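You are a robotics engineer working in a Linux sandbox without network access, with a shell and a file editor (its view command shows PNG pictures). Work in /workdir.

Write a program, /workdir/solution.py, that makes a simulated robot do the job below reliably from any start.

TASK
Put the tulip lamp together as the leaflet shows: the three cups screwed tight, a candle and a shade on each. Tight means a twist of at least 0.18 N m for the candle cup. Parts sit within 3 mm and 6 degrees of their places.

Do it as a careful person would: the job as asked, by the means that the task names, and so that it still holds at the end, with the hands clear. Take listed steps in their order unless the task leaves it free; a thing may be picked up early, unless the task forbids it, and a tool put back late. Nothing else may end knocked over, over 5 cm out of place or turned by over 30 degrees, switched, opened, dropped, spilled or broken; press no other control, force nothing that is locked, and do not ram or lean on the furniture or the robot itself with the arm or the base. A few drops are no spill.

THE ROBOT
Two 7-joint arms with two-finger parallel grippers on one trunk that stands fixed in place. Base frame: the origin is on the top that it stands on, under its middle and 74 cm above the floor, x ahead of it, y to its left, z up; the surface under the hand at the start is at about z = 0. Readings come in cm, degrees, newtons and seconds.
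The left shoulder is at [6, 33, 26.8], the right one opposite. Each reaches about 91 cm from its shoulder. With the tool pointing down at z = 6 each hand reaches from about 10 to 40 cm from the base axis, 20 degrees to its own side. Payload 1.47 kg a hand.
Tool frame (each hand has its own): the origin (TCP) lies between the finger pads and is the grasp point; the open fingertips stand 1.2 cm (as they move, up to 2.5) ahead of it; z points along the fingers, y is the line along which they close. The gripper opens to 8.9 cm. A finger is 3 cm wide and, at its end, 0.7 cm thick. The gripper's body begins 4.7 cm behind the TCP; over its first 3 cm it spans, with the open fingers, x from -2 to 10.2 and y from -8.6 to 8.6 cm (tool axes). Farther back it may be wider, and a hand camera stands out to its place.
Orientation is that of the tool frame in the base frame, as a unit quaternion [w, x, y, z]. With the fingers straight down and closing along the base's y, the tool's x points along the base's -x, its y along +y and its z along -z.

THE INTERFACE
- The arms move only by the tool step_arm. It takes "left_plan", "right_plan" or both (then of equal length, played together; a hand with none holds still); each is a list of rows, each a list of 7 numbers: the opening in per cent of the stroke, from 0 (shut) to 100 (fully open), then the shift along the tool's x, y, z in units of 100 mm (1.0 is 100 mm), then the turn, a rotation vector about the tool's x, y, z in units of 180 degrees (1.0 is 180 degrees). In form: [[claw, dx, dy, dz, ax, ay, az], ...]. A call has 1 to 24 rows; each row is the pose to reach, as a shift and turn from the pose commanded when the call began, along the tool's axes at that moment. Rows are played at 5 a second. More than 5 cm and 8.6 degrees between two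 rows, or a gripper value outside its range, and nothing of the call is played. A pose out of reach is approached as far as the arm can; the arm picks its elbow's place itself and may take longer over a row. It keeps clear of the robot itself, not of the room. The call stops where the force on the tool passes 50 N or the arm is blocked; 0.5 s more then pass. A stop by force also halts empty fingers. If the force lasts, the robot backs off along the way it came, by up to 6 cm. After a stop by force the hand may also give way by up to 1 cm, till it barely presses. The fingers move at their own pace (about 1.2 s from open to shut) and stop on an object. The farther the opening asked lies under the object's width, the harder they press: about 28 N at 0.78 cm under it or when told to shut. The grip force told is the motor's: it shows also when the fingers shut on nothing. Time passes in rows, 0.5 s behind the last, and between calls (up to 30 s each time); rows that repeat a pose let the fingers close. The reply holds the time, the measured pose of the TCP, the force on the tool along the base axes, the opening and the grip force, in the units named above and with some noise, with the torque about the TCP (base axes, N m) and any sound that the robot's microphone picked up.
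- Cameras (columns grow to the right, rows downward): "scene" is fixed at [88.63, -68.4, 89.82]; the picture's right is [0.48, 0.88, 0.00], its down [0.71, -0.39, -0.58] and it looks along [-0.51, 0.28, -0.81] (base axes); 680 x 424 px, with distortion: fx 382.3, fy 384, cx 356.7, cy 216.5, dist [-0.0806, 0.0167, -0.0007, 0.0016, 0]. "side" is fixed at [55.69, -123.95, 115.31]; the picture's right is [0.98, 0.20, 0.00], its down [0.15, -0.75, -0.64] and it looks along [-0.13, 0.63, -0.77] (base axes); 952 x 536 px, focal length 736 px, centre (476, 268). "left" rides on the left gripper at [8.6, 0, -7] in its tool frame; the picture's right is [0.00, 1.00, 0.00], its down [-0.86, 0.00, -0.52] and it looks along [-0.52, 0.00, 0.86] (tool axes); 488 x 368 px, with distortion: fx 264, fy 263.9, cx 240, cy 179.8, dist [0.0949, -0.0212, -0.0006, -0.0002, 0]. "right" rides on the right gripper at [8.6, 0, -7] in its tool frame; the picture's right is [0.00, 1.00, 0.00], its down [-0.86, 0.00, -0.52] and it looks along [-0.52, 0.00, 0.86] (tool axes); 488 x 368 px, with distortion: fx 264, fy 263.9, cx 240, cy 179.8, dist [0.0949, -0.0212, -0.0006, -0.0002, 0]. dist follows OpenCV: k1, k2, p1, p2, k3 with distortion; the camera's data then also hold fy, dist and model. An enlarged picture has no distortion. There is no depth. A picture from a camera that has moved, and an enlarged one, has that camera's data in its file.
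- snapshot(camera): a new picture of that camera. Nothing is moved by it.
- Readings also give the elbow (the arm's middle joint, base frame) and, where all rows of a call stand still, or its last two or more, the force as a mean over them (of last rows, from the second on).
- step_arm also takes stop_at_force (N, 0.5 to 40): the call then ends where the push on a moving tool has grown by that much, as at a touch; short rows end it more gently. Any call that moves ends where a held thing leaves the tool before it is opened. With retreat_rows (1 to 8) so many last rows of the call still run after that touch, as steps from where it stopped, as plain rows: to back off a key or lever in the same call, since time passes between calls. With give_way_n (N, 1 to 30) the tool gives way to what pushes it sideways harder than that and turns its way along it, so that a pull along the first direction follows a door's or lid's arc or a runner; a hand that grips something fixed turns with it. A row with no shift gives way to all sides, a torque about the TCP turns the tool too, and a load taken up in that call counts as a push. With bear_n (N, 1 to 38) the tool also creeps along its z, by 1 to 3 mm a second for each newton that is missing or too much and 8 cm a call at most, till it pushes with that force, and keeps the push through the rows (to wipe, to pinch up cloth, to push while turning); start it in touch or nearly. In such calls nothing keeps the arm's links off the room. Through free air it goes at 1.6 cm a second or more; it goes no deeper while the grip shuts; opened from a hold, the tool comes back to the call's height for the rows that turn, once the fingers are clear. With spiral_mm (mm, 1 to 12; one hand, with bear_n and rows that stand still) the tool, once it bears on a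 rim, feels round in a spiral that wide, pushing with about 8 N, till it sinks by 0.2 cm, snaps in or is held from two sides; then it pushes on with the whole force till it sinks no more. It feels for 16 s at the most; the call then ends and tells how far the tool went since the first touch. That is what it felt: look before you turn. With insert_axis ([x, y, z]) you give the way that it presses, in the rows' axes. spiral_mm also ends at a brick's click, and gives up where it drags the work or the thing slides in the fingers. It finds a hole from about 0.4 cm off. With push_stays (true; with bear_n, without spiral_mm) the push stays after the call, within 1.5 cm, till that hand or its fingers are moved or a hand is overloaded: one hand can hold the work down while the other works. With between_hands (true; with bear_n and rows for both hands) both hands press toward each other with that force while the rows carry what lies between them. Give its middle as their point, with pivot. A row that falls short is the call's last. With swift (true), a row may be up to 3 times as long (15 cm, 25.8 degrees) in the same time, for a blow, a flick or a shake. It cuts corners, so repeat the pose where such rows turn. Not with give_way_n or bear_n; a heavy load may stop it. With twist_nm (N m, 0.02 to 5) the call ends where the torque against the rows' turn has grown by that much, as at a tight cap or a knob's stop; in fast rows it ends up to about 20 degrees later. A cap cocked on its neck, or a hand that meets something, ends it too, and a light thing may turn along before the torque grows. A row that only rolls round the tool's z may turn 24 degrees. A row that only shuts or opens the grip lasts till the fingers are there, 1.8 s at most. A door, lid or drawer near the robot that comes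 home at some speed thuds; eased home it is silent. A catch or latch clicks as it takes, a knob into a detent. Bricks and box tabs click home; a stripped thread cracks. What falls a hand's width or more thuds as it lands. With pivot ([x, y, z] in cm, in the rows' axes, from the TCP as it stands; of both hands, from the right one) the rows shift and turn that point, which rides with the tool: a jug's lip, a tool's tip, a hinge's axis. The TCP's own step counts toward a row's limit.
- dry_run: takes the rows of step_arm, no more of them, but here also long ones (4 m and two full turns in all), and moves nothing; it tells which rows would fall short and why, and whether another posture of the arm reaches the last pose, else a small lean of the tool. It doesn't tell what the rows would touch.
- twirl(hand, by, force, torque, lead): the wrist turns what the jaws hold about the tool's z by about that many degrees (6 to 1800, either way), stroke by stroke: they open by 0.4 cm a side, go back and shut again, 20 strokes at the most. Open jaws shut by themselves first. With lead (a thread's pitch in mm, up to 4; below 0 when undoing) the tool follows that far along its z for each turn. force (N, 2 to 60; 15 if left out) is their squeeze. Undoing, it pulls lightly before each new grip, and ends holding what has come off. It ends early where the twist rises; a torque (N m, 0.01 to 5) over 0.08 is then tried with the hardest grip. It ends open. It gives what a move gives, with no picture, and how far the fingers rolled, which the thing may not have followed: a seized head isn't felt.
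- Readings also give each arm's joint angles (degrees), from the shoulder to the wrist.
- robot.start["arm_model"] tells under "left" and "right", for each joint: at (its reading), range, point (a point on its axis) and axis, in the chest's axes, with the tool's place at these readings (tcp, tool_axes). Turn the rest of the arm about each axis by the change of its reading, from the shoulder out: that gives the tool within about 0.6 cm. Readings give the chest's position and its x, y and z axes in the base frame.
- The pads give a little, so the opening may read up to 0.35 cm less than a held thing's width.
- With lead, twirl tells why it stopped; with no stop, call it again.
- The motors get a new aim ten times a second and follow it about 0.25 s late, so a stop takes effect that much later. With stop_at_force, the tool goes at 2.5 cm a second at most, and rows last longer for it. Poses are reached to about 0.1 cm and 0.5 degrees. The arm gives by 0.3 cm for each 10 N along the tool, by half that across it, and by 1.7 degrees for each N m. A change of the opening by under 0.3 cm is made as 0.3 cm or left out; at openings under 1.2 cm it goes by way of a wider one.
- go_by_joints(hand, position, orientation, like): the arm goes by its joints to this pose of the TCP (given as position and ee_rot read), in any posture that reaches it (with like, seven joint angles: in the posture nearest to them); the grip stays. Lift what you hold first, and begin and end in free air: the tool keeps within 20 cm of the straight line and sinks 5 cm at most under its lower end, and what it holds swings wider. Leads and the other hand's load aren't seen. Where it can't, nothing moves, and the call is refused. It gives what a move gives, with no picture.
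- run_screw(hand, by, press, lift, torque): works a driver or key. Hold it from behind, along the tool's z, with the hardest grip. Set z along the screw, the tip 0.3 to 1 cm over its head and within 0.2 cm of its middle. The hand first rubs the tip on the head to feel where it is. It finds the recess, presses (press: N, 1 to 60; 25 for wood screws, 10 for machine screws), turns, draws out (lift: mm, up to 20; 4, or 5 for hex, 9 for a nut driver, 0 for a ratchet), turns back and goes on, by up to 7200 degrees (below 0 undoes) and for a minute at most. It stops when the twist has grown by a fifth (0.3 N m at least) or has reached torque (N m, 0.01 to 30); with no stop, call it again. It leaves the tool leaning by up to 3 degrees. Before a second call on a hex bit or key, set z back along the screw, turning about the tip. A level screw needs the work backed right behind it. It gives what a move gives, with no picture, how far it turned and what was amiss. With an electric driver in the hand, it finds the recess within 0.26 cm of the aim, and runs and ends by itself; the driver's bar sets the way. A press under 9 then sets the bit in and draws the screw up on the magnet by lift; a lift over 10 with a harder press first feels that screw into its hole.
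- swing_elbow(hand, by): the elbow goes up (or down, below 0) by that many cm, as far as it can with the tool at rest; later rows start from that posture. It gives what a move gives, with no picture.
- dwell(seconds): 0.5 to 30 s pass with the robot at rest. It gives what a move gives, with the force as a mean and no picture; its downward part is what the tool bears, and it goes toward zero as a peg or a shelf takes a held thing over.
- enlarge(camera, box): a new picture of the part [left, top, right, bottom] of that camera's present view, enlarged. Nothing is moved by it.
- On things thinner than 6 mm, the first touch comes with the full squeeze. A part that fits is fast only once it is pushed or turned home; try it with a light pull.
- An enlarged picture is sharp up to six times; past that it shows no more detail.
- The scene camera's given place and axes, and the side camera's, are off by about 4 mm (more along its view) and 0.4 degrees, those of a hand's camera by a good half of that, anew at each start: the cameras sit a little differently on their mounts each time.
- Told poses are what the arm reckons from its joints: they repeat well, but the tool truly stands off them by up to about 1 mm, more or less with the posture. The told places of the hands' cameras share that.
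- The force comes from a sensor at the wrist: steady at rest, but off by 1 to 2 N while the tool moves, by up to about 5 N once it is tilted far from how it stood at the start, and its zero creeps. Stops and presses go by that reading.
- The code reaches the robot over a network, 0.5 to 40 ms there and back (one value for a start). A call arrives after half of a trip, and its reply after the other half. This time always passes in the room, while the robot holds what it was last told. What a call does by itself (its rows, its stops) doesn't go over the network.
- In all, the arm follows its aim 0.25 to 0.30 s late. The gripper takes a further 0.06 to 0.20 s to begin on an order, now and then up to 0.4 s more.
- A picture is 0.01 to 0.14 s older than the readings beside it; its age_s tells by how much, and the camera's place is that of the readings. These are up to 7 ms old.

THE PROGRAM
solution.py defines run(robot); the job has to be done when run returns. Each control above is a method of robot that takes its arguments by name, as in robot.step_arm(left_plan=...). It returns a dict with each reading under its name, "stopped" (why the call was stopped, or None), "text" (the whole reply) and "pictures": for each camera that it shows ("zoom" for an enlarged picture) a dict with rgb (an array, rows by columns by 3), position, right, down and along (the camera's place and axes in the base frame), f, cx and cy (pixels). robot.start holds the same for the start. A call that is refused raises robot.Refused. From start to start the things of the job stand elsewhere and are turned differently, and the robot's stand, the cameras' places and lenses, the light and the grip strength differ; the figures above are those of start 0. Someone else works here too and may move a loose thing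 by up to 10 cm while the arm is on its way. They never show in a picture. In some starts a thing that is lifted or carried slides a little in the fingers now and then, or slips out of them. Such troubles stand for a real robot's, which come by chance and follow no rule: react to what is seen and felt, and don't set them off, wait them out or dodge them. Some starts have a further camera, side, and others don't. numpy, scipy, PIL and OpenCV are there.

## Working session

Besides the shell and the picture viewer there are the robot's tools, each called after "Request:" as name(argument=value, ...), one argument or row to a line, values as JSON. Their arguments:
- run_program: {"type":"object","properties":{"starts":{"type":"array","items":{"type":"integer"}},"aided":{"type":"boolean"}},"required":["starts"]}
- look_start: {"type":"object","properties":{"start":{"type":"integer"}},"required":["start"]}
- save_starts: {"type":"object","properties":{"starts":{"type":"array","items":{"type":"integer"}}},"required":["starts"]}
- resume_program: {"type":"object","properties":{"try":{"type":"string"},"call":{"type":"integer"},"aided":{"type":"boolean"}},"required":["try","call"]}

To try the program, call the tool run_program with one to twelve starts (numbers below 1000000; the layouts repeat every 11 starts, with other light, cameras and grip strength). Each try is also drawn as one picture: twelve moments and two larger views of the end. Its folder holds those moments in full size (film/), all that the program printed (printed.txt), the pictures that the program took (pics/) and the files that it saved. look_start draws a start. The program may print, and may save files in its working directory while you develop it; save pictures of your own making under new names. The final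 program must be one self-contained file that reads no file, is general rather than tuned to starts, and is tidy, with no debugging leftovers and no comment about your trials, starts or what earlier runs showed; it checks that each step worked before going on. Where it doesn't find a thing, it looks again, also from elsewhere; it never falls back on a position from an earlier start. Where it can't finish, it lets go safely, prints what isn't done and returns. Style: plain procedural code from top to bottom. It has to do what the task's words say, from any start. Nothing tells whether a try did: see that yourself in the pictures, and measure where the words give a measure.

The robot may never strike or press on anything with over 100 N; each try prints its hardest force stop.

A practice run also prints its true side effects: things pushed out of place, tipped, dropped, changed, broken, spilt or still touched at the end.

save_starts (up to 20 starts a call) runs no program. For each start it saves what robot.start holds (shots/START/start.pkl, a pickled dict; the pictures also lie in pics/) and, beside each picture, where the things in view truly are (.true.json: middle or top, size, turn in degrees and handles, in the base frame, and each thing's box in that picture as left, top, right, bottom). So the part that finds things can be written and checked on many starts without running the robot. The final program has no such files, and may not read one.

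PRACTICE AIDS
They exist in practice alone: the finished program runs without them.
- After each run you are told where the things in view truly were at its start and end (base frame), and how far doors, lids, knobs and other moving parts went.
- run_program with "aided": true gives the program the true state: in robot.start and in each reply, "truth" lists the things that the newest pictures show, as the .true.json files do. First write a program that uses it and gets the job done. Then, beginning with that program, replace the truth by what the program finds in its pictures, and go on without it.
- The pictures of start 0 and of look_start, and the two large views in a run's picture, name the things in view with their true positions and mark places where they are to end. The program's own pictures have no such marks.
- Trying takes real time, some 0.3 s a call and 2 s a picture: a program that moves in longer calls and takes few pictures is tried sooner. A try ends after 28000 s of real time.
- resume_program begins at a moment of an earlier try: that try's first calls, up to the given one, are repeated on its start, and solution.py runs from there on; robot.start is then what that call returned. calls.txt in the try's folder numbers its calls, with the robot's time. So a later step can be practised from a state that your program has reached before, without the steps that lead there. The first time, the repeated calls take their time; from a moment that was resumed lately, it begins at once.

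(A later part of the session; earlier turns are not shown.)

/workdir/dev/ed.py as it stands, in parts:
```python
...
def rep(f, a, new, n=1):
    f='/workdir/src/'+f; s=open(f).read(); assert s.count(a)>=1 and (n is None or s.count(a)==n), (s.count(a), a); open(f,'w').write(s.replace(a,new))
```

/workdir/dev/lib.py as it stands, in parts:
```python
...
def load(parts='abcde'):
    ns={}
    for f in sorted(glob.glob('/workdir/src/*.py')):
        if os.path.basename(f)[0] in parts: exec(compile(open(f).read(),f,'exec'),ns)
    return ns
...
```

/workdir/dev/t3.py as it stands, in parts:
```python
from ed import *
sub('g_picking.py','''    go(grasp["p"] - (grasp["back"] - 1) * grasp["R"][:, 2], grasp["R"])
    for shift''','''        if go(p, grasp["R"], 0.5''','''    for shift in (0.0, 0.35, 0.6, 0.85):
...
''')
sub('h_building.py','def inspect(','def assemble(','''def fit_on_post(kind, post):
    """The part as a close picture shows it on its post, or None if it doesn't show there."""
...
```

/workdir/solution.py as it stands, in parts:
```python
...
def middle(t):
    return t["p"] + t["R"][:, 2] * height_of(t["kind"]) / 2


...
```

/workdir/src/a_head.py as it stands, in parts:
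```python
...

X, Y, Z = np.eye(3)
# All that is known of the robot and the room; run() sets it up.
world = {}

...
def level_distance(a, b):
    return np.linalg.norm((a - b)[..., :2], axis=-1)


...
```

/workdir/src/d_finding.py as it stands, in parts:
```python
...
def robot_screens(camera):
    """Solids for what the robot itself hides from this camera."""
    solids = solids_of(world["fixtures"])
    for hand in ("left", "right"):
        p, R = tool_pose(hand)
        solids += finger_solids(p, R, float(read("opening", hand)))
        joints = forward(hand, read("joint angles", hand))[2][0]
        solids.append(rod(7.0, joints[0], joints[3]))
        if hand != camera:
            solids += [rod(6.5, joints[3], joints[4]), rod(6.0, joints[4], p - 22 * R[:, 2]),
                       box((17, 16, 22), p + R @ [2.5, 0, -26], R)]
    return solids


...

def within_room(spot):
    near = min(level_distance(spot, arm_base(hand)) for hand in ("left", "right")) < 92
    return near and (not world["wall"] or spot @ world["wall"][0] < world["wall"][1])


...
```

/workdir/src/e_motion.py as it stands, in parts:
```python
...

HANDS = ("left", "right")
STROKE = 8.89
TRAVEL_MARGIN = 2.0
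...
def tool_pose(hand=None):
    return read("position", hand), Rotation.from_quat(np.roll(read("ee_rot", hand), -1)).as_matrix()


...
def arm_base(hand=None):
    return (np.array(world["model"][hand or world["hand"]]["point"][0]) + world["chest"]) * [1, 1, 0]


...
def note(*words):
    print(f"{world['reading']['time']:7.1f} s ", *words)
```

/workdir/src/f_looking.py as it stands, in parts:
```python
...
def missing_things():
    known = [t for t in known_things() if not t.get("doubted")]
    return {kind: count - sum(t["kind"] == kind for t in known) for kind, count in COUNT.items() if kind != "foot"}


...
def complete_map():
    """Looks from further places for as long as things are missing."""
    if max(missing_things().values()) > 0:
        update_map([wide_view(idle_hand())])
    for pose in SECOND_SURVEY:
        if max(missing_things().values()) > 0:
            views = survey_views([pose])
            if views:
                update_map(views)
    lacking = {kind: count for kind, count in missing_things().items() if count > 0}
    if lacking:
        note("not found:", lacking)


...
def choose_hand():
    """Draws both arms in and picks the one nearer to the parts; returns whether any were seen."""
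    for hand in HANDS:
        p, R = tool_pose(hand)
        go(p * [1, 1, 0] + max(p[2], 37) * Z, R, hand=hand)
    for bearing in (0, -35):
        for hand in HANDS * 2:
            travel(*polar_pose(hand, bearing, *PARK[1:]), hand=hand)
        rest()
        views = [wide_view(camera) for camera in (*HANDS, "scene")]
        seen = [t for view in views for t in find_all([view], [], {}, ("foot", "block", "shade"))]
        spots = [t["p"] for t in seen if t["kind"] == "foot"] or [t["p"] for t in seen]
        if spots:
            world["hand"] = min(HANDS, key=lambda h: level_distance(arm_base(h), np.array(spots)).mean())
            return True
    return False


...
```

```bash
cd /workdir && sed -n 1400,1934p solution.py
```

```text
def pick(grasp):
    """Takes the part; returns whether the hand has it."""
    part = grasp["part"]

    def give_up(why, back=0.0, spread=20):
        note("could not take the", part["kind"] + ":", why)
        part.setdefault("failed", []).append((grasp["lean"], grasp["yaw"], spread))
        if back:
            set_opening(grasp["opening"])
            go(grasp["p"] - back * grasp["R"][:, 2], grasp["R"], 2.0)
        return False

    set_opening(grasp["opening"])
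    if not travel(grasp["p"] - grasp["back"] * grasp["R"][:, 2], grasp["R"]):
        return give_up("no way there", spread=120)
    rest()
    update_map([wide_view(world["hand"], tiled=False)])
    if not any(t is part for t in world["loose"]) or not confirm(part, 0.8, doubt=True):
        return False
    fresh = regrasp(grasp)
    if fresh is None:
        return give_up("no room for the hand")
    if abs(fresh["opening"] - grasp["opening"]) > 0.1:
        set_opening(fresh["opening"])
    grasp = fresh
    if not reach_in(grasp):
        return give_up("the fingers did not get down to it", grasp["back"])
    seen_at = middle(part)
    if not confirm(part, 0.5):
        return give_up("it is not between the fingers", grasp["back"])
    if level_distance(middle(part), seen_at) > 0.12:
        go(tool_pose()[0] + (middle(part) - seen_at) * [1, 1, 0], grasp["R"], 0.3, stop_at_force=6)
    if not close_on(part, grasp["width"]):
        return give_up(f"the opening reads {read('opening')}", grasp["back"])
    p, R = tool_pose()
    go(p - grasp["back"] * R[:, 2], R, 1.5)
    return still_held()


def still_held():
    """Checks the grip; where the part has gone, opens the hand and notes the place."""
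    if world["held"] and not holds(world["held"]["width"]):
        note("the", world["held"]["kind"], "has slipped out")
        world.update(held=None, lost_near=tool_pose()[0])
        set_opening(STROKE)
    return world["held"] is not None


def measure_held():
    """Refits the held part in the hand; returns whether the picture shows it there."""
    before = held_things()
    p, R = tool_pose()
    x, y, z = R.T
    view = close_view(middle(before[0]), min(size_of(before[0]) + 0.8, 9))
    ways = freedom([0.15 * x, 0.06 * y, 0.025 * z], [0.3 * x, 1.0 * y] + [1.0 * z] * (before[0]["kind"] == "branch"))
    pads = p + (fingertip(world["held"]["width"]) - 0.7) * z
    nudges = np.array([np.r_[a * x + b * y, 0, 0, 0] for a in np.linspace(-0.5, 0.5, 21)
                       for b in np.linspace(-0.15, 0.15, 7)])
    fitted = refine([view], search([view], before, nudges), ways, pivot=pads, reaches=(0.15, 0.1, 0.08, 0.08))
    slides = np.array([np.r_[a * x + b * z, np.radians(c) * y] for a in np.linspace(-1.5, 1.5, 31)
                       for b in np.linspace(-0.6, 1.8, 17) for c in range(-28, 29, 4)])
    slid = before
    for scale in (1.0, 0.4, 0.15):
        slid = search([view], slid, slides * scale, pivot=pads)
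    for _ in range(2):
        slid = refine([view], slid, ways * 5, pivot=pads)
    match, slid_match = edge_match(view, fitted)[0], edge_match(view, slid)[0]
    if slid_match > match + 0.035:
        fitted, match = slid, slid_match
    if match > 0.45:
        world["held"].update(p=(fitted[0]["p"] - p) @ R, R=R.T @ fitted[0]["R"])
    return match > 0.45


def free_spots(kind):
    """Places on the table within easy reach, those with much room and near the hand first."""
    base, here = arm_base(), tool_pose()[0]
    spots = np.array([base + reach * heading(a) for reach in range(28, 62, 4) for a in range(-180, 180, 6)])
    spots = spots[[cv2.pointPolygonTest(world["table"], (float(x), float(y)), True) > 0 for x, y, _ in spots]]
    room = np.min([distance_to(solid, spots + 1.0 * Z) for solid in solids_of(room_things(), BULK)], 0)
    for centre, radius in ((world["lamp"][0]["p"], 12), (np.zeros(3), 10), (arm_base(idle_hand()), 16), (here, -2)):
        room = np.minimum(room, level_distance(spots, centre) - radius)
    worth = np.minimum(room, 14 if kind == "branch" else 9) - 0.04 * level_distance(spots, here)
    return spots[np.argsort(-worth)][:80]


def set_down_pose(spot, yaw, lean):
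    """The tool's pose in which the held part touches the table over this spot, or is as near as the hand allows."""
    held, R = world["held"], tool_down(yaw, lean)
    part, balls = thing(held["kind"], R @ held["p"], R @ held["R"]), hand_balls(held["width"])[12:]
    lowest = min(*(hull_rings(s)[..., 2].min() for s in solids_of([part])),
                 (balls[:, :3] @ R[2] - balls[:, 3]).min() - 0.6,
                 *(R[2] @ [x, 0, fingertip(held["width"])] - 0.2 for x in (-1.5, 1.5)))
    return spot - middle(part) * [1, 1, 0] - lowest * Z, R


def released(p, R):
    """The held part as it comes to rest when it is let go with the tool in this pose."""
    held = world["held"]
    part = thing(held["kind"], p + R @ held["p"], R @ held["R"])
    tilt, yaw = tilt_of(part), azimuth(part["R"][:, 2]) + 90
    rests = FALLEN[part["kind"]] if tilt > TOPPLES.get(part["kind"], 20) + 15 else (0,)
    tilt = min(rests, key=lambda other: abs(other - tilt) + 30 * (other == 180))
    if part["kind"] == "branch" and tilt == 0:
        yaw = azimuth(part["R"][:, 0])
    return resting(part["kind"], middle(part), yaw, tilt)


def set_down_room(p, R, opening):
    """The room for bringing the held part down to this pose and for drawing the open hand back."""
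    way = np.array([p, p + 3 * Z, p + 6 * Z, p - 3.5 * R[:, 2], p - 7 * R[:, 2]])
    hand = world["hand"]
    q, inside = postures(hand, way, np.array([R] * 5))
    if not inside.all():
        return -1.0
    return min(clearance(hand, q, opening).min(), clearance(hand, q[:3], opening, world["held"]).min())


def set_down_choices(lean, opening):
    """Spots and yaws with room for the held part; first those where it can be taken up in a better way."""
    others = []
    for spot in free_spots(world["held"]["kind"]):
        for swing in (0, -30, 30, -60, 60, -90, 90, -135, 135):
            yaw = azimuth(spot - arm_base()) + swing
            p, R = set_down_pose(spot, yaw, lean)
            if set_down_room(p, R, opening) > 0.3:
                part = released(p, R)
                grasp = best_grasp([part], askew_too=False)
                if grasp and grasp["worth"] > 1.0 and (grasp["direct"] or grasp["left"] < tilt_of(part) - 5):
                    yield spot, yaw
                else:
                    others.append((spot, yaw))
    yield from others


def put_down(lean):
    """Sets the held part on a free spot with the tool at this lean, and lets go."""
    if not still_held():
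        return
    held = world["held"]
    opening = min(held["width"] + 1.4, STROKE)
    for spot, yaw in set_down_choices(lean, opening):
        p, R = set_down_pose(spot, yaw, lean)
        arrived = travel(p + 6 * Z, R)
        if not still_held():
            return
        if not arrived:
            continue
        rest()
        measure_held()
        update_map([wide_view(world["hand"], tiled=False)])
        axis = R @ held["R"][:, 2]
        tilt = np.degrees(np.arctan2(axis @ heading(yaw), axis[2])) * (axis[2] > 0.85)
        p, R = set_down_pose(spot, yaw, np.clip(lean + tilt, *LEAN_RANGE))
        if set_down_room(p, R, opening) < 0:
            continue
        go(p + 1.0 * Z, R, 1.5, stop_at_force=8)
        go(p - 0.15 * Z, R, 0.12, stop_at_force=3)
        if still_held():
            world["loose"].append(released(*tool_pose()))
            world["held"] = None
            set_opening(opening)
            go(tool_pose()[0] - 7 * R[:, 2], R, 1.5)
        return
    note("there is no free spot for the", held["kind"])


def in_the_way(parts):
    """Loose parts that stand close to any of these."""
    return [t for t in world["loose"] if t["kind"] in STRAIGHT_GRIP and t["kind"] != parts[0]["kind"]
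            and min(level_distance(middle(t), middle(part)) for part in parts) < size_of(t) + 9]


def fetch(kind):
    """Gets a part of this kind into the hand, upright and held from above; returns whether it did."""
    searches = 0
    for _ in range(24):
        if world["held"]:
            return False
        if world["lost_near"] is not None:
            look_for_lost(world["lost_near"])
            world["lost_near"] = None
        parts = [t for t in world["loose"] if t["kind"] == kind]
        grasp = best_grasp(parts)
        if grasp is None and searches:
            grasp = best_grasp(in_the_way(parts)) if parts else None
            for part in parts:
                part["failed"] = []
        if grasp is None:
            searches += 1
            if searches > 2:
                return False
            for part in parts:
                part["doubted"] = True
            world["lost_near"] = (parts or world["lamp"])[0]["p"]
            continue
        note("taking the", grasp["part"]["kind"], "at", middle(grasp["part"]).round(1), "lean", grasp["lean"])
        if pick(grasp):
            if grasp["direct"] and grasp["part"]["kind"] == kind:
                return True
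            put_down(grasp["put_lean"])
        elif max(missing_things().values()) > 0 and world["lost_near"] is None:
            world["lost_near"] = grasp["p"]
    return False


# ---------------------------------------------------------------- building

# Heights of the undersides on the middle post; the outer posts' are lower by DROP.
SEAT = dict(stem=2.0, collar=7.2, branch=8.4, dish=11.8, cup=12.2, candle=14.0, shade=14.6)
# Heights of the underside at which a part has to find its way onto or into something.
ENTRIES = dict(stem=(13.4, 11.8, 8.4), collar=(13.4, 11.8, 8.4), branch=(13.4, 11.8), dish=(13.4,), cup=(13.4,),
               candle=(15.8,), shade=(21.6, 15.8))
DROP = 2.4
# How far a cup sinks as it is screwed down.
THREAD = 0.3
# How high over its first entry a part waits while the camera looks, and how high over its seat it is let go.
HOVER = dict(dish=4.3, shade=1.2)
ABOVE_SEAT = dict(stem=0.05, cup=THREAD - 0.05, candle=-0.05, shade=-0.05)
# The torque for the cups, in N m.
TIGHT = 0.25
# The sideways shifts with which a part that has met a rim feels for its hole.
FEELERS = [reach * heading(a) for reach, step in ((0.12, 60), (0.25, 36)) for a in range(0, 360, step)]


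def seat_of(kind, post):
    """Where this part belongs: post 0 is the middle, -1 and 1 are the branch's ends."""
    foot = world["lamp"][0]
    return dict(thing(kind, foot["p"] + post * ARM * foot["R"][:, 0] + (SEAT[kind] - DROP * abs(post)) * Z, foot["R"]),
                post=post)


def tool_for(part_p, yaw):
    """The tool's pose that has the held part upright at this point, the camera towards yaw."""
    held = world["held"]
    R = tool_down(yaw)
    R = turn_onto(R @ held["R"][:, 2], Z) @ R
    if held["kind"] == "branch":
        R = turn(Z, wrap(2 * (yaw - azimuth(R @ held["R"][:, 0]))) / 2) @ R
    return part_p - R @ held["p"], R


def side_for(post):
    """The camera's side over this post: along the branch, and outwards at its ends."""
    foot = world["lamp"][0]
    along = foot["R"][:, 0]
    return azimuth(along * (post or np.sign(along @ (foot["p"] - arm_base()) + 1e-6)))


def measure_lamp(kind, post, least_match):
    """Refits the lamp by what is seen round the place where this part goes on; returns whether it is there."""
    lamp, others = world["lamp"], world["loose"] + held_things()
    pivot = lamp[0]["p"]
    entry = ENTRIES[kind][-1 if kind == "shade" else 0] - DROP * abs(post)
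    focus = seat_of(kind, post)["p"] * [1, 1, 0] + (entry - 0.9) * Z
    view = close_view(focus, 3.6)
    ways = freedom([0.15 * X, 0.15 * Y], [1.0 * Z] * abs(post))
    view["focus"] = focus, 20 if kind == "branch" else 3.8
    shift = search([view], lamp, level_twists(0.8, 0.08), others)[0]["p"] - pivot
    swing = np.cross(focus - pivot, shift)[2] / ARM ** 2
    fitted = moved(lamp, np.r_[shift - np.cross(swing * Z, focus - pivot), swing * Z], pivot)
    fitted = refine([view], fitted, ways, others, fitted[0]["p"], (0.12, 0.1, 0.06, 0.06))
    match = edge_match(view, fitted, others)[0]
    if kind in ("dish", "cup"):
        view["focus"] = focus + shift + 0.3 * Z, 0.85
        fitted = refine([view], fitted, ways / 2, others, fitted[0]["p"], (0.12, 0.08, 0.05))
    if match > least_match:
        world["lamp"] = fitted
    return match > least_match


def fit_lamp(views, others):
    """The lamp as it fits the views best within a hand's breadth of its known place, and how well it does."""
    lamp = world["lamp"]
    pivot, turning = lamp[0]["p"], len(lamp) > 3
    fits = []
    for parts in ([t for t in lamp if not t.get("post") and t["kind"] != "branch"], lamp):
        shift = search(views, parts, level_twists(12, 0.25), others)[0]["p"] - pivot
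        fit = moved(lamp, np.r_[shift, 0, 0, 0], pivot)
        fit = search(views, fit, level_twists(0.25, 0.25, turning * np.arange(-90, 90, 2)), others, fit[0]["p"])
        fit = refine(views, fit, freedom([X, Y], [3 * turning * Z]), others, fit[0]["p"])
        fits.append((fit, support(views, fit, others)[0]))
    return max(fits, key=lambda fit: fit[1])


def find_lamp_again():
    """Looks for the lamp round the place where it was, and measures it anew."""
    before = world["lamp"][0]["p"]
    views = survey_views(poses_over(before, (-25, 0, 25)))
    lamp, match = fit_lamp(views, world["furniture"] + held_things()) if views else (None, 0)
    if match < 0.45:
        note("the lamp was not found")
        return
    note("the lamp stands at", lamp[0]["p"][:2].round(1))
    world["lamp"] = lamp
    update_map(views)
    if len(lamp) <= 3 and level_distance(lamp[0]["p"], before) > 0.7:
        put_down(0)
        measure_foot([])


def part_height():
    return held_things()[0]["p"][2]


def lower_to(height, entries):
    """Lowers the held part, slowly wherever it may meet something, till it is there or stopped."""
    p, _ = tool_pose()
    start, levels = part_height(), []
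    level = start
    while level > height + 1e-3:
        careful = any(-0.3 < level - entry < 0.75 for entry in (*entries, height))
        level = max(height, level - (0.11 if careful else 0.45))
        levels.append(level)
    for first in range(0, len(levels), 24):
        here, axes = tool_pose()
        shifts = [(p + (level - start) * Z - here) @ axes / 10 for level in levels[first:first + 24]]
        rows = [[world["claw"][world["hand"]], *map(float, shift), 0, 0, 0] for shift in shifts]
        if call("step_arm", **{world["hand"] + "_plan": rows}, stop_at_force=4)["stopped"]:
            return


def bear_down():
    """Pushes lightly on the held part and gives way sideways, so that a chamfer can guide it."""
    rows = [[world["claw"][world["hand"]], 0, 0, 0, 0, 0, 0]] * 8
    call("step_arm", **{world["hand"] + "_plan": rows}, bear_n=6, give_way_n=2)


def insert(goal, entries):
    """Lowers the held part to the goal height, feeling round where it meets a rim; returns whether it got there."""
    width, R = world["held"]["width"], tool_pose()[1]
    stuck_at, tries = np.inf, []
    while True:
        lower_to(goal, entries)
        if holds(width) and part_height() > goal + 0.15:
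            bear_down()
        if not holds(width) or part_height() < goal + 0.2:
            return holds(width)
        if part_height() < stuck_at - 0.4:
            stuck_at = part_height()
            on_rim = min(abs(stuck_at - entry) for entry in entries) < 0.7 and stuck_at > goal + 0.45
            tries = [tool_pose()[0] + shift + 0.45 * Z for shift in (FEELERS if on_rim else FEELERS[:6:2])]
        elif tries:
            go(tries.pop(0), R, 0.3)
        else:
            return part_height() < goal + 0.45


def place(kind, post):
    """Takes the held part to its post and lowers it there; returns whether it was let go over the post."""
    held = world["held"]
    entries = [entry - DROP * abs(post) for entry in ENTRIES[kind]]
    least_match = 0.64
    for _ in range(4):
        spot = seat_of(kind, post)["p"] * [1, 1, 0]
        arrived = travel(*tool_for(spot + (entries[0] + HOVER.get(kind, 3.5)) * Z, side_for(post)))
        if not still_held():
            return level_distance(tool_pose()[0], spot) < 3
        if not arrived:
            continue
        rest()
        if not measure_held() or abs(held["R"][2, 2]) < 0.975 or abs(middle(held)[0]) > 0.9:
            note("the", kind, "does not sit well in the fingers")
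            break
        if not measure_lamp(kind, post, least_match):
            least_match = 0.5
            find_lamp_again()
            if not still_held():
                return False
            continue
        seat = seat_of(kind, post)
        go(*tool_for(seat["p"] * [1, 1, 0] + (entries[0] + 0.7) * Z, side_for(post)), 1.0)
        home = insert(seat["p"][2] + ABOVE_SEAT.get(kind, 0.03), entries)
        if home or not holds(held["width"]):
            world["held"] = None
            set_opening(held["width"] + 1.4)
            return True
        note("the", kind, "did not go down")
        go(tool_pose()[0] + (entries[0] + 2 - part_height()) * Z, None, 1.0)
    put_down(0)
    return False


def tighten(post):
    """Screws down the cup that stands on this post's thread; returns whether the twist rose as asked."""
    hand, (height, width) = world["hand"], STRAIGHT_GRIP["cup"]
    p, R = seat_of("cup", post)["p"] + (THREAD + height + fingertip(width)) * Z, tool_down(side_for(post))
    if np.linalg.norm(tool_pose()[0] - p) > 1.0:
        set_opening(width + 1.4)
        if not travel(p + 6 * Z, R):
            return False
    if go(p, R, 0.5, stop_at_force=8):
        return False
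    for _ in range(3):
        reply = call("twirl", hand=hand, by=1800, lead=1.0, torque=TIGHT)
        world["claw"][hand] = float(np.clip(100 * read("opening") / STROKE, 0, 100))
        note("the cup was turned by", reply.get("fingers rolled"), "degrees:", reply["stopped"])
        if "torque" in str(reply["stopped"]):
            return True
    return False


def track_lamp(seat):
    """Refits the whole lamp, which may have been nudged, or turned a little about this seat."""
    view, others = wide_view(world["hand"], tiled=False), world["loose"] + [seat]
    turning = 12 * (len(world["lamp"]) > 3)
    lamp = search([view], world["lamp"], level_twists(1.2, 0.15, range(-turning, turning + 1)), others, seat["p"])
    lamp = refine([view], lamp, freedom([0.3 * X, 0.3 * Y], [0.1 * turning * Z]), others, seat["p"])
    if edge_match(view, lamp, others)[0] > 0.5:
        world["lamp"] = lamp


def fit_on_post(kind, post):
    """The part as a close picture shows it on its post, or None if it doesn't show there."""
    seat, others = seat_of(kind, post), known_things()
    view = close_view(middle(seat), size_of(seat) + 1.2)
    ways = freedom([0.05 * X, 0.05 * Y, 0.3 * Z], [0.7 * X, 0.7 * Y] + [2 * Z] * (kind == "branch"))
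    part = refine([view], [seat], ways, others, seat["p"])[0]
    match = edge_match(view, [part], others)[0]
    if match > 0.68:
        return part
    view = close_view(middle(seat) + 2 * Z, size_of(seat) + 4.5)
    rises = [dict(seat, p=seat["p"] + rise * Z) for rise in np.arange(0, ENTRIES[kind][0] - SEAT[kind] + 0.3, 0.3)]
    fits = [refine([view], search([view], [t], level_twists(0.3, 0.1), others), ways * 4, others)[0] for t in rises]
    best = max(fits, key=lambda t: edge_match(view, [t], others)[0])
    other_match = edge_match(view, [best], others)[0]
    if other_match > max(0.55, match + 0.08):
        return best
    return part if match > 0.5 else None


def inspect(kind, post):
    """Lifts the open hand and looks at a post, from further sides if need be; returns the part on it, or None."""
    p, R = tool_pose()
    top = max(SEAT[kind] + height_of(kind), ENTRIES["dish"][0]) - DROP * abs(post)
    p[2] = max(top + 5, p[2] + 2)
    go(p, R, 1.5)
    for swing in (0, 70, -70):
        if swing == 0 or travel(p + 3 * Z, tool_down(side_for(post) + swing)):
            rest()
            track_lamp(seat_of(kind, post))
            part = fit_on_post(kind, post)
            if part:
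                return part
    return None


def take_off(part, post):
    """Grips a part that is stuck on its post and lifts it clear; returns whether it came off."""
    height, width = STRAIGHT_GRIP[part["kind"]]
    p, R = part["p"] + (height + fingertip(width)) * Z, tool_down(side_for(post))
    lift = (ENTRIES[part["kind"]][0] - DROP * abs(post) + 2 - part["p"][2]) * Z
    set_opening(width + 1.6)
    go(p * [1, 1, 0] + tool_pose()[0][2] * Z, R, 1.0)
    gripped = not go(p, R, 0.5, stop_at_force=6) and close_on(part, width)
    if gripped and not go(p + lift, R, 0.6, stop_at_force=9, give_way_n=2):
        return True
    world["held"] = None
    set_opening(width + 1.6)
    go(p + lift + 4 * Z, R, 1.5)
    return False


def secure(kind, post, slack):
    """Checks a part that was let go, and tightens it if it is a cup; returns "seated", "stuck" or "off"."""
    def rise():
        return part["p"][2] - seat_of(kind, post)["p"][2] if part else np.inf

    tight = kind == "cup" and np.linalg.norm(tool_pose()[0] - seat_of(kind, post)["p"]) < 4.8 and tighten(post)
    part = inspect(kind, post)
    for _ in range(2):
        if kind == "cup" and rise() < 0.6 and (not tight or rise() > 0.2):
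            tight = tighten(post)
            part = inspect(kind, post)
    seat = seat_of(kind, post)
    if part is None:
        note("the", kind, "is not on the lamp")
        world["lost_near"] = seat["p"]
        return "off"
    if rise() > (0.6 if tight else slack) or tilt_of(part) > 5 or (kind == "cup" and not tight):
        note("the", kind, "is not seated: it stands", round(rise(), 2), "cm high")
        return "off" if take_off(part, post) else "stuck"
    world.update(lamp=world["lamp"] + [seat], lost_near=None)
    if kind == "branch":
        swing = np.radians(wrap(2 * (azimuth(part["R"][:, 0]) - azimuth(seat["R"][:, 0]))) / 2)
        world["lamp"] = moved(world["lamp"], np.r_[0, 0, 0, swing * Z], seat["p"])
    return "seated"


def build(kind, post):
    """Gets one part onto the lamp; returns whether it is seated there."""
    state = "off"
    for attempt in range(7):
        if state == "off":
            in_hand = still_held() and world["held"]["kind"] == kind
            if not in_hand and not fetch(kind):
                return False
            if not place(kind, post):
                continue
        state = secure(kind, post, min(0.3 + 0.1 * attempt, 0.5))
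        if state == "seated":
            return True
    return False


def assemble(steps):
    """Works through the steps, striking off each one that is done."""
    while steps and build(*steps[0]):
        note("the {} is on post {}".format(*steps.pop(0)))


def run(robot):
    start = robot.start
    world.update(robot=robot, start=start, reading=start, model=start["arm_model"], hand="left", held=None,
                 chest=np.array(start["chest position"]), claw=dict(left=100.0, right=100.0), mount={},
                 wall=None, furniture=[], lamp=[], loose=[], phantoms=[], lost_near=None)
    world["lens"] = {hand: lens_of(hand) for hand in HANDS}
    world["fixtures"] = [thing("trunk", [0, 0, 0])] + [thing("column", arm_base(hand)) for hand in HANDS]
    steps = [("stem", 0), ("collar", 0), ("branch", 0)]
    steps += [(kind, post) for kind in ("dish", "cup", "candle") for post in (0, -1, 1)]
    steps += [("shade", post) for post in (-1, 1, 0)]
    try:
        if not map_room():
            print("Not done: the lamp's foot was not found.")
            return
        assemble(steps)
    except robot.Refused as refusal:
        note("the robot refused a call:", refusal)
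    put_down(0)
    travel(*polar_pose(world["hand"], *PARK))
    if steps:
        print("Not done:", ", ".join(f"{kind} on post {post}" for kind, post in steps))
    else:
        print("The lamp is together.")
```

```bash
cd /workdir; ls runs | tail -5; ls runs/* | tail -15
```

```text
025_start116
025_start117
025_start118
025_start119
025_start120
runs/025_start119:
calls.txt
film
film.png
pics
printed.txt
solution.py

runs/025_start120:
calls.txt
film
film.png
pics
printed.txt
solution.py
```

```bash
cd /workdir && ls dev shots | head -150; cat dev/final.py; cat dev/ed.py
```

```text
dev:
ba.py
base0.py
brief.py
build.sh
dbg.py
ed.py
final.py
grid.py
kin0.py
layouts.py
lib.py
mc.py
model10.py
mont.py
ortho.py
parts1.pkl
parts2.pkl
raw.py
resume.py
show.py
st.py
stage.py
stage2.py
stage_tools.py
stats.py
t1.py
t2.py
t3.py
t_a.py
t_ba1.py
t_ba2.py
t_ba3.py
t_candle.py
t_candle2.py
t_find.py
t_held.py
t_noway.py
t_noway2.py
t_noway3.py
t_relamp.py
t_route.py
t_survey.py
truth.py

shots:
0
1
10
2
4
5
6
7
8
9
import glob,re,ast,sys
text='\n\n\n'.join(open(f).read().strip('\n') for f in sorted(glob.glob('/workdir/src/*.py')))+'\n'
text=re.sub(r'^\s*debug\(.*\n','',text,flags=re.M).replace(' and debug_state(steps)','')
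assert 'debug' not in text and 'STAGE' not in text
open('/workdir/solution.py','w').write(text)
tree=ast.parse(text)
names=[n.id for n in ast.walk(tree) if isinstance(n,ast.Name) and isinstance(n.ctx,ast.Load)]
for n in tree.body:
    for name in ([n.name] if isinstance(n,ast.FunctionDef) else [t.id for t in getattr(n,'targets',[]) if isinstance(t,ast.Name)]):
        if name not in names and name!='run': print('unused',name)
for f in ast.walk(tree):
    if isinstance(f,ast.FunctionDef):
        loads={n.id for n in ast.walk(f) if isinstance(n,ast.Name) and isinstance(n.ctx,ast.Load)}
        for v in {n.id for n in ast.walk(f) if isinstance(n,ast.Name) and isinstance(n.ctx,ast.Store)}|{a.arg for a in f.args.args}:
            if v not in loads and v!='_': print('unused in',f.name,v)
for i,l in enumerate(text.splitlines(),1):
    if len(l)>120: print(i,len(l),l.strip())
print(len(text.splitlines()),'lines')
def sub(f, a, b, new):
    f='/workdir/src/'+f; s=open(f).read(); i=s.index(a); j=s.index(b,i) if b else len(s); open(f,'w').write(s[:i]+new+s[j:])
def rep(f, a, new, n=1):
    f='/workdir/src/'+f; s=open(f).read(); assert s.count(a)>=1 and (n is None or s.count(a)==n), (s.count(a), a); open(f,'w').write(s.replace(a,new))
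```

```bash
cd /workdir && cat runs/025_start113/printed.txt | cut -c1-170; python - <<'E'
import json,glob
import numpy as np
for d in sorted(glob.glob('shots/*'),key=lambda s:int(s.split('/')[1])):
    P={}
    for f in glob.glob(d+'/pics/*.true.json'):
        j=json.load(open(f))
        items=j if isinstance(j,list) else j.get('things',j)
        for t in items:
            p=t.get('middle') or t.get('top')
            P[(t['name'],tuple(np.round(p,0)))]=p
    A=np.array(list(P.values()))
    print(d,len(A),A.min(0).round(0),A.max(0).round(0))
E
```

```text
   74.8 s  taking the stem at [ 73.  -15.4   2.6] lean 0
  142.1 s  the stem is on post 0
  142.1 s  taking the collar at [ 19.5 -33.7   0.6] lean -30
  170.4 s  taking the collar at [17.5 -7.4  0.6] lean 0
  199.2 s  the collar is on post 0
  199.2 s  taking the branch at [37.9  3.1  1.7] lean 0
  228.3 s  the branch is on post 0
  228.3 s  taking the dish at [ 33.9 -24.3   0.6] lean 0
  258.6 s  the dish is on post 0
  258.6 s  taking the dish at [-28.   11.3   0.6] lean 0
  275.4 s  a move was not finished: it found no way there; nothing moved
  275.4 s  could not take the dish: no way there
  275.4 s  taking the dish at [-28.   11.3   0.6] lean 0
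  280.5 s  there is no dish at [-28.   11.3]
  280.5 s  taking the dish at [ 18.5 -15.5   0.6] lean -16
  317.3 s  taking the dish at [30.   8.5  0.6] lean 0
  344.6 s  the dish is not seated: it stands 0.73 cm high
  362.7 s  the dish is on post -1
  362.7 s  taking the dish at [ 10.3 -11.1   0.6] lean -16
  390.0 s  taking the dish at [30.   8.6  0.6] lean 0
  419.2 s  the dish is on post 1
  419.2 s  taking the cup at [20.2 13.8  1.8] lean 0
  514.7 s  the cup was turned by 1020.0 degrees: None
  539.1 s  the cup was turned by 84.0 degrees: the twist at the wrist rose to the torque asked for
  541.5 s  the cup is on post 0
  541.5 s  taking the cup at [19.   0.3  1.8] lean 0
  639.0 s  the cup was turned by 1030.0 degrees: None
  663.0 s  the cup was turned by 62.0 degrees: the twist at the wrist rose to the torque asked for
  665.3 s  the cup is on post -1
  665.3 s  taking the cup at [26.2 -7.9  1.8] lean -16
  693.7 s  taking the cup at [20.7 -0.1  1.8] lean 0
  794.5 s  the cup was turned by 1082.0 degrees: the twist at the wrist rose to the torque asked for
  796.9 s  the cup is on post 1
  796.9 s  taking the candle at [ 49.6 -21.1   3.5] lean 0
  825.0 s  the candle is on post 0
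  825.0 s  taking the candle at [ 43.4 -22.8   3.5] lean 0
  852.8 s  the candle is on post -1
  852.8 s  taking the candle at [69.3 -1.6  3.5] lean 0
  885.0 s  the candle is on post 1
  885.0 s  taking the shade at [56.1  1.8  4.2] lean 0
  919.4 s  the shade is on post -1
  919.4 s  taking the shade at [69.4  6.2  4.2] lean 8
  947.0 s  taking the shade at [27.1 14.5  4.2] lean 0
  979.6 s  the shade is on post 1
  979.6 s  taking the shade at [84.3 -8.9  4.2] lean 24
 1012.3 s  taking the shade at [27.2 14.5  4.2] lean 0
 1046.8 s  the shade is on post 0
The lamp is together.AttributeError: 'NoneType' object has no attribute 'rint'

The above exception was the direct cause of the following exception:

Traceback (most recent call last):
  File "<stdin>", line 10, in <module>
TypeError: loop of ufunc does not support argument 0 of type NoneType which has no callable rint method
```

```bash
cd /workdir && f=$(ls shots/1/pics/*.true.json | head -1); python -c "
import json,sys
j=json.load(open('$f')); print(type(j)); print(json.dumps(j)[:700])"; cat dev/layouts.py | head -30; grep -h "taking the" runs/025_*/printed.txt | sed 's/.*at \[//; s/\].*//' | awk '{print $1, $2}' | python -c "
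import sys,numpy as np
A=np.loadtxt(sys.stdin); print(A.min(0),A.max(0)); print(A[np.argsort(A[:,0])][:12])"; grep -h "there is no\|not found\|not finished\|could not" runs/025_*/printed.txt
```

```text
<class 'dict'>
{"time_s": 0.0, "things": [{"name": "red stem", "centre": [48.2, -32.8, 2.6], "size": [4.4, 4.2, 5.2], "yaw": -112.0, "tilt": 0, "foot_top_z": [0.0, 5.2], "box": [-17, 85, 21, 123]}, {"name": "brass collar", "centre": [9.7, -13.3, 0.6], "size": [3.4, 3.4, 1.2], "yaw": -51.0, "tilt": 0, "foot_top_z": [0.0, 1.2]}, {"name": "brass branch", "centre": [48.3, -19.8, 1.7], "size": [19.6, 2.7, 3.4], "yaw": -60.0, "tilt": 0, "foot_top_z": [0.0, 3.4], "box": [48, 59, 168, 145]}, {"name": "drip dish", "centre": [26.4, -17.3, 0.6], "size": [5.6, 5.3, 1.2], "yaw": 165.0, "tilt": 0, "foot_top_z": [0.0, 1.2]}, {"name": "white candle", "centre": [28.7, -43.8, 3.5], "size": [1.9, 1.9, 7.0], "yaw": -103.0, "t
from lib import *
import glob
for run in sorted(glob.glob('/workdir/runs/012_start*'))+sorted(glob.glob('/workdir/runs/011_start*')):
    if not os.path.exists(run+'/found.pkl'): continue
    F=pickle.load(open(run+'/found.pkl','rb'))
    sg=1 if F[1]['p'][1]>0 else -1
    base=np.array([6,33*sg,0])
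    print(run, 'foot',F[1]['p'][:2].round(1))
    print('   ', ', '.join(f"{t['kind']}{'' if upright(t) else '*'}({t['p'][0]:.0f},{t['p'][1]:.0f})r{level_distance(t['p'],base):.0f}" for t in sorted(F[2:],key=lambda t:level_distance(t['p'],base))))
[-28.  -66.3] [84.3 57.4]
[[-28.   11.3]
 [-28.   11.3]
 [ -4.7  20.5]
 [  1.9 -18.3]
 [  2.5 -19. ]
 [  3.3 -10.2]
 [  3.9   9.9]
 [  5.   18.5]
 [  6.4 -13.5]
 [  7.4   8.4]
 [  8.1  16.2]
 [  9.4   4. ]]
  864.2 s  there is no block at [ 31.6 -71.7]
  191.2 s  there is no branch at [35.6 48. ]
  251.4 s  there is no dish at [76.6 36.5]
  275.4 s  a move was not finished: it found no way there; nothing moved
  275.4 s  could not take the dish: no way there
  280.5 s  there is no dish at [-28.   11.3]
  156.4 s  there is no branch at [41.2 14.2]
  156.4 s  could not take the branch: it is not between the fingers
   88.0 s  there is no stem at [ 49.  -64.4]
   88.0 s  could not take the stem: it is not between the fingers
  356.6 s  not found: {'dish': 1}
  761.4 s  there is no shade at [3.9 9.9]
  761.4 s  could not take the shade: it is not between the fingers
```

View /workdir/start0/pics/000_side.png

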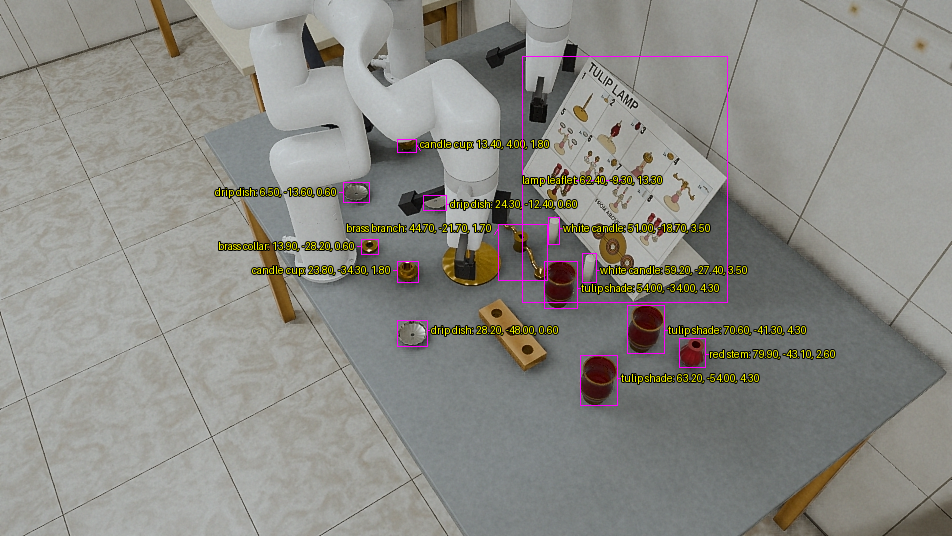

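```bash
cd /workdir && python - <<'E'
import json,glob
import numpy as np
for d in sorted(glob.glob('shots/*'),key=lambda s:int(s.split('/')[1])):
    P={}
    for f in glob.glob(d+'/pics/*.true.json'):
        for t in json.load(open(f))['things']:
            if 'centre' in t: P[(t['name'],tuple(np.round(t['centre'],0)))]=t['centre']
    A=np.array(list(P.values()))
    print(d,len(A),A.min(0).round(0),A.max(0).round(0))
E
cat runs/025_start112/printed.txt | cut -c1-150 | head -30
```

```text
shots/0 16 [  6. -54.   1.] [80.  4. 13.]
shots/1 16 [  3. -59.   1.] [68.  4. 13.]
shots/2 16 [ 5. -0.  1.] [78. 57. 13.]
shots/4 16 [ -4. -16.   1.] [67. 51. 13.]
shots/5 16 [ 13. -64.   1.] [73.  3. 13.]
shots/6 16 [ 10. -66.   1.] [64.  3. 13.]
shots/7 16 [ 12. -64.   1.] [63. 15. 13.]
shots/8 16 [  2. -58.   1.] [76. 12. 13.]
shots/9 16 [ 12. -64.   1.] [79. 19. 13.]
shots/10 16 [ 4. -8.  1.] [73. 56. 13.]
   55.7 s  taking the stem at [ 5.  18.5  2.6] lean -35
  116.8 s  taking the stem at [19.6 -8.9  2.6] lean 0
  154.5 s  the stem is on post 0
  154.5 s  taking the collar at [55.2 36.7  0.6] lean 0
  185.0 s  the collar is on post 0
  185.0 s  taking the branch at [35.6 48.   1.7] lean 0
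  191.2 s  there is no branch at [35.6 48. ]
  191.2 s  taking the branch at [36.6 48.7  1.7] lean 0
  220.3 s  the branch is on post 0
  220.3 s  taking the dish at [45.6 57.4  0.6] lean 0
  244.7 s  the dish is on post 0
  244.7 s  taking the dish at [76.6 36.5  0.6] lean 0
  251.4 s  there is no dish at [76.6 36.5]
  251.4 s  taking the dish at [78.1 37.4  0.6] lean 8
  278.7 s  taking the dish at [57.8 38.4  0.6] lean 0
  303.4 s  the dish is on post -1
  303.4 s  taking the dish at [19.4 34.5  0.6] lean -30
  333.3 s  taking the dish at [33.7 49.   0.6] lean 0
  357.0 s  the dish is on post 1
  357.0 s  taking the cup at [46.8 18.6  1.8] lean 0
  456.0 s  the cup was turned by 1109.0 degrees: the twist at the wrist rose to the torque asked for
  458.4 s  the cup is on post 0
  458.4 s  taking the cup at [62.8 54.9  1.8] lean 0
  550.8 s  the cup was turned by 1000.0 degrees: None
  574.9 s  the cup was turned by 82.0 degrees: the twist at the wrist rose to the torque asked for
  577.3 s  the cup is on post -1
  577.3 s  taking the cup at [44.6 36.4  1.8] lean -30
  608.2 s  taking the cup at [47.8 46.6  1.8] lean 0
  707.5 s  the cup was turned by 1089.0 degrees: the twist at the wrist rose to the torque asked for
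  709.8 s  the cup is on post 1
```

```bash
cd /workdir/dev && python - <<'E'
from ed import *
rep('d_finding.py','''def within_room(spot):
    near = min(level_distance(spot, arm_base(hand)) for hand in ("left", "right")) < 92
    return near and''','''def within_room(spot):
    """Whether a spot lies where the arms work: within their reach, not behind the robot and not behind the wall."""
    near = spot[0] > -16 and min(level_distance(spot, arm_base(hand)) for hand in HANDS) < 92
    return near and''')
rep('d_finding.py','''    for hand in ("left", "right"):
        p, R = tool_pose(hand)
        solids += finger''','''    for hand in HANDS:
        p, R = tool_pose(hand)
        solids += finger''')
rep('e_motion.py','HANDS = ("left", "right")\n','')
rep('a_head.py','X, Y, Z = np.eye(3)\n','X, Y, Z = np.eye(3)\nHANDS = ("left", "right")\n')
rep('f_looking.py','''    lacking = {kind: count for kind, count in missing_things().items() if count > 0}
    if lacking:
        note("not found:", lacking)''','''    lacking = [f"{count} x {kind}" for kind, count in missing_things().items() if count > 0]
    if lacking:
        note("not found so far:", ", ".join(lacking))''')
rep('g_picking.py','''note("taking the", grasp["part"]["kind"], "at", middle(grasp["part"]).round(1), "lean", grasp["lean"])''',
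 '''note("fetching" if grasp["direct"] else "moving", "the", grasp["part"]["kind"], "at", grasp["p"][:2].round(1))''')
rep('h_building.py','''        note("the cup was turned by", reply.get("fingers rolled"), "degrees:", reply["stopped"])
        if "torque" in str(reply["stopped"]):
            return True''','''        if "torque" in str(reply["stopped"]):
            note("the cup is tight")
            return True''')
E
cd /workdir && python dev/final.py && diff keep/v4_run025.py solution.py; grep -h "cup was turned" runs/02[3-5]*/printed.txt | sed 's/.*degrees: //' | sort | uniq -c; grep -h "cup was turned" runs/025*/printed.txt | awk '{printf "%s ", $8}'
```

```text
1935 lines
14a15
> HANDS = ("left", "right")
511c512
<     for hand in ("left", "right"):
---
>     for hand in HANDS:
663c664,665
<     near = min(level_distance(spot, arm_base(hand)) for hand in ("left", "right")) < 92
---
>     """Whether a spot lies where the arms work: within their reach, not behind the robot and not behind the wall."""
>     near = spot[0] > -16 and min(level_distance(spot, arm_base(hand)) for hand in HANDS) < 92
708d709
< HANDS = ("left", "right")
1088c1089
<     lacking = {kind: count for kind, count in missing_things().items() if count > 0}
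---
>     lacking = [f"{count} x {kind}" for kind, count in missing_things().items() if count > 0]
1090c1091
<         note("not found:", lacking)
---
>         note("not found so far:", ", ".join(lacking))
1597c1598
<         note("taking the", grasp["part"]["kind"], "at", middle(grasp["part"]).round(1), "lean", grasp["lean"])
---
>         note("fetching" if grasp["direct"] else "moving", "the", grasp["part"]["kind"], "at", grasp["p"][:2].round(1))
1797d1797
<         note("the cup was turned by", reply.get("fingers rolled"), "degrees:", reply["stopped"])
1798a1799
>             note("the cup is tight")
     19 None
     33 the twist at the wrist rose to the torque asked for
1050.0 46.0 1020.0 62.0 1080.0 1060.0 47.0 1020.0 62.0 1082.0 1109.0 1000.0 82.0 1089.0 1020.0 84.0 1030.0 62.0 1082.0 1088.0 1020.0 63.0 1083.0 1050.0 47.0 1020.0 84.0 1082.0 1050.0 41.0 1020.0 63.0 1082.0 1060.0 37.0 1020.0 84.0 1081.0 1040.0 63.0 1060.0 21.0 1084.0 1060.0 37.0 1020.0 63.0 1082.0 1083.0 1000.0 82.0 1089.0 
```

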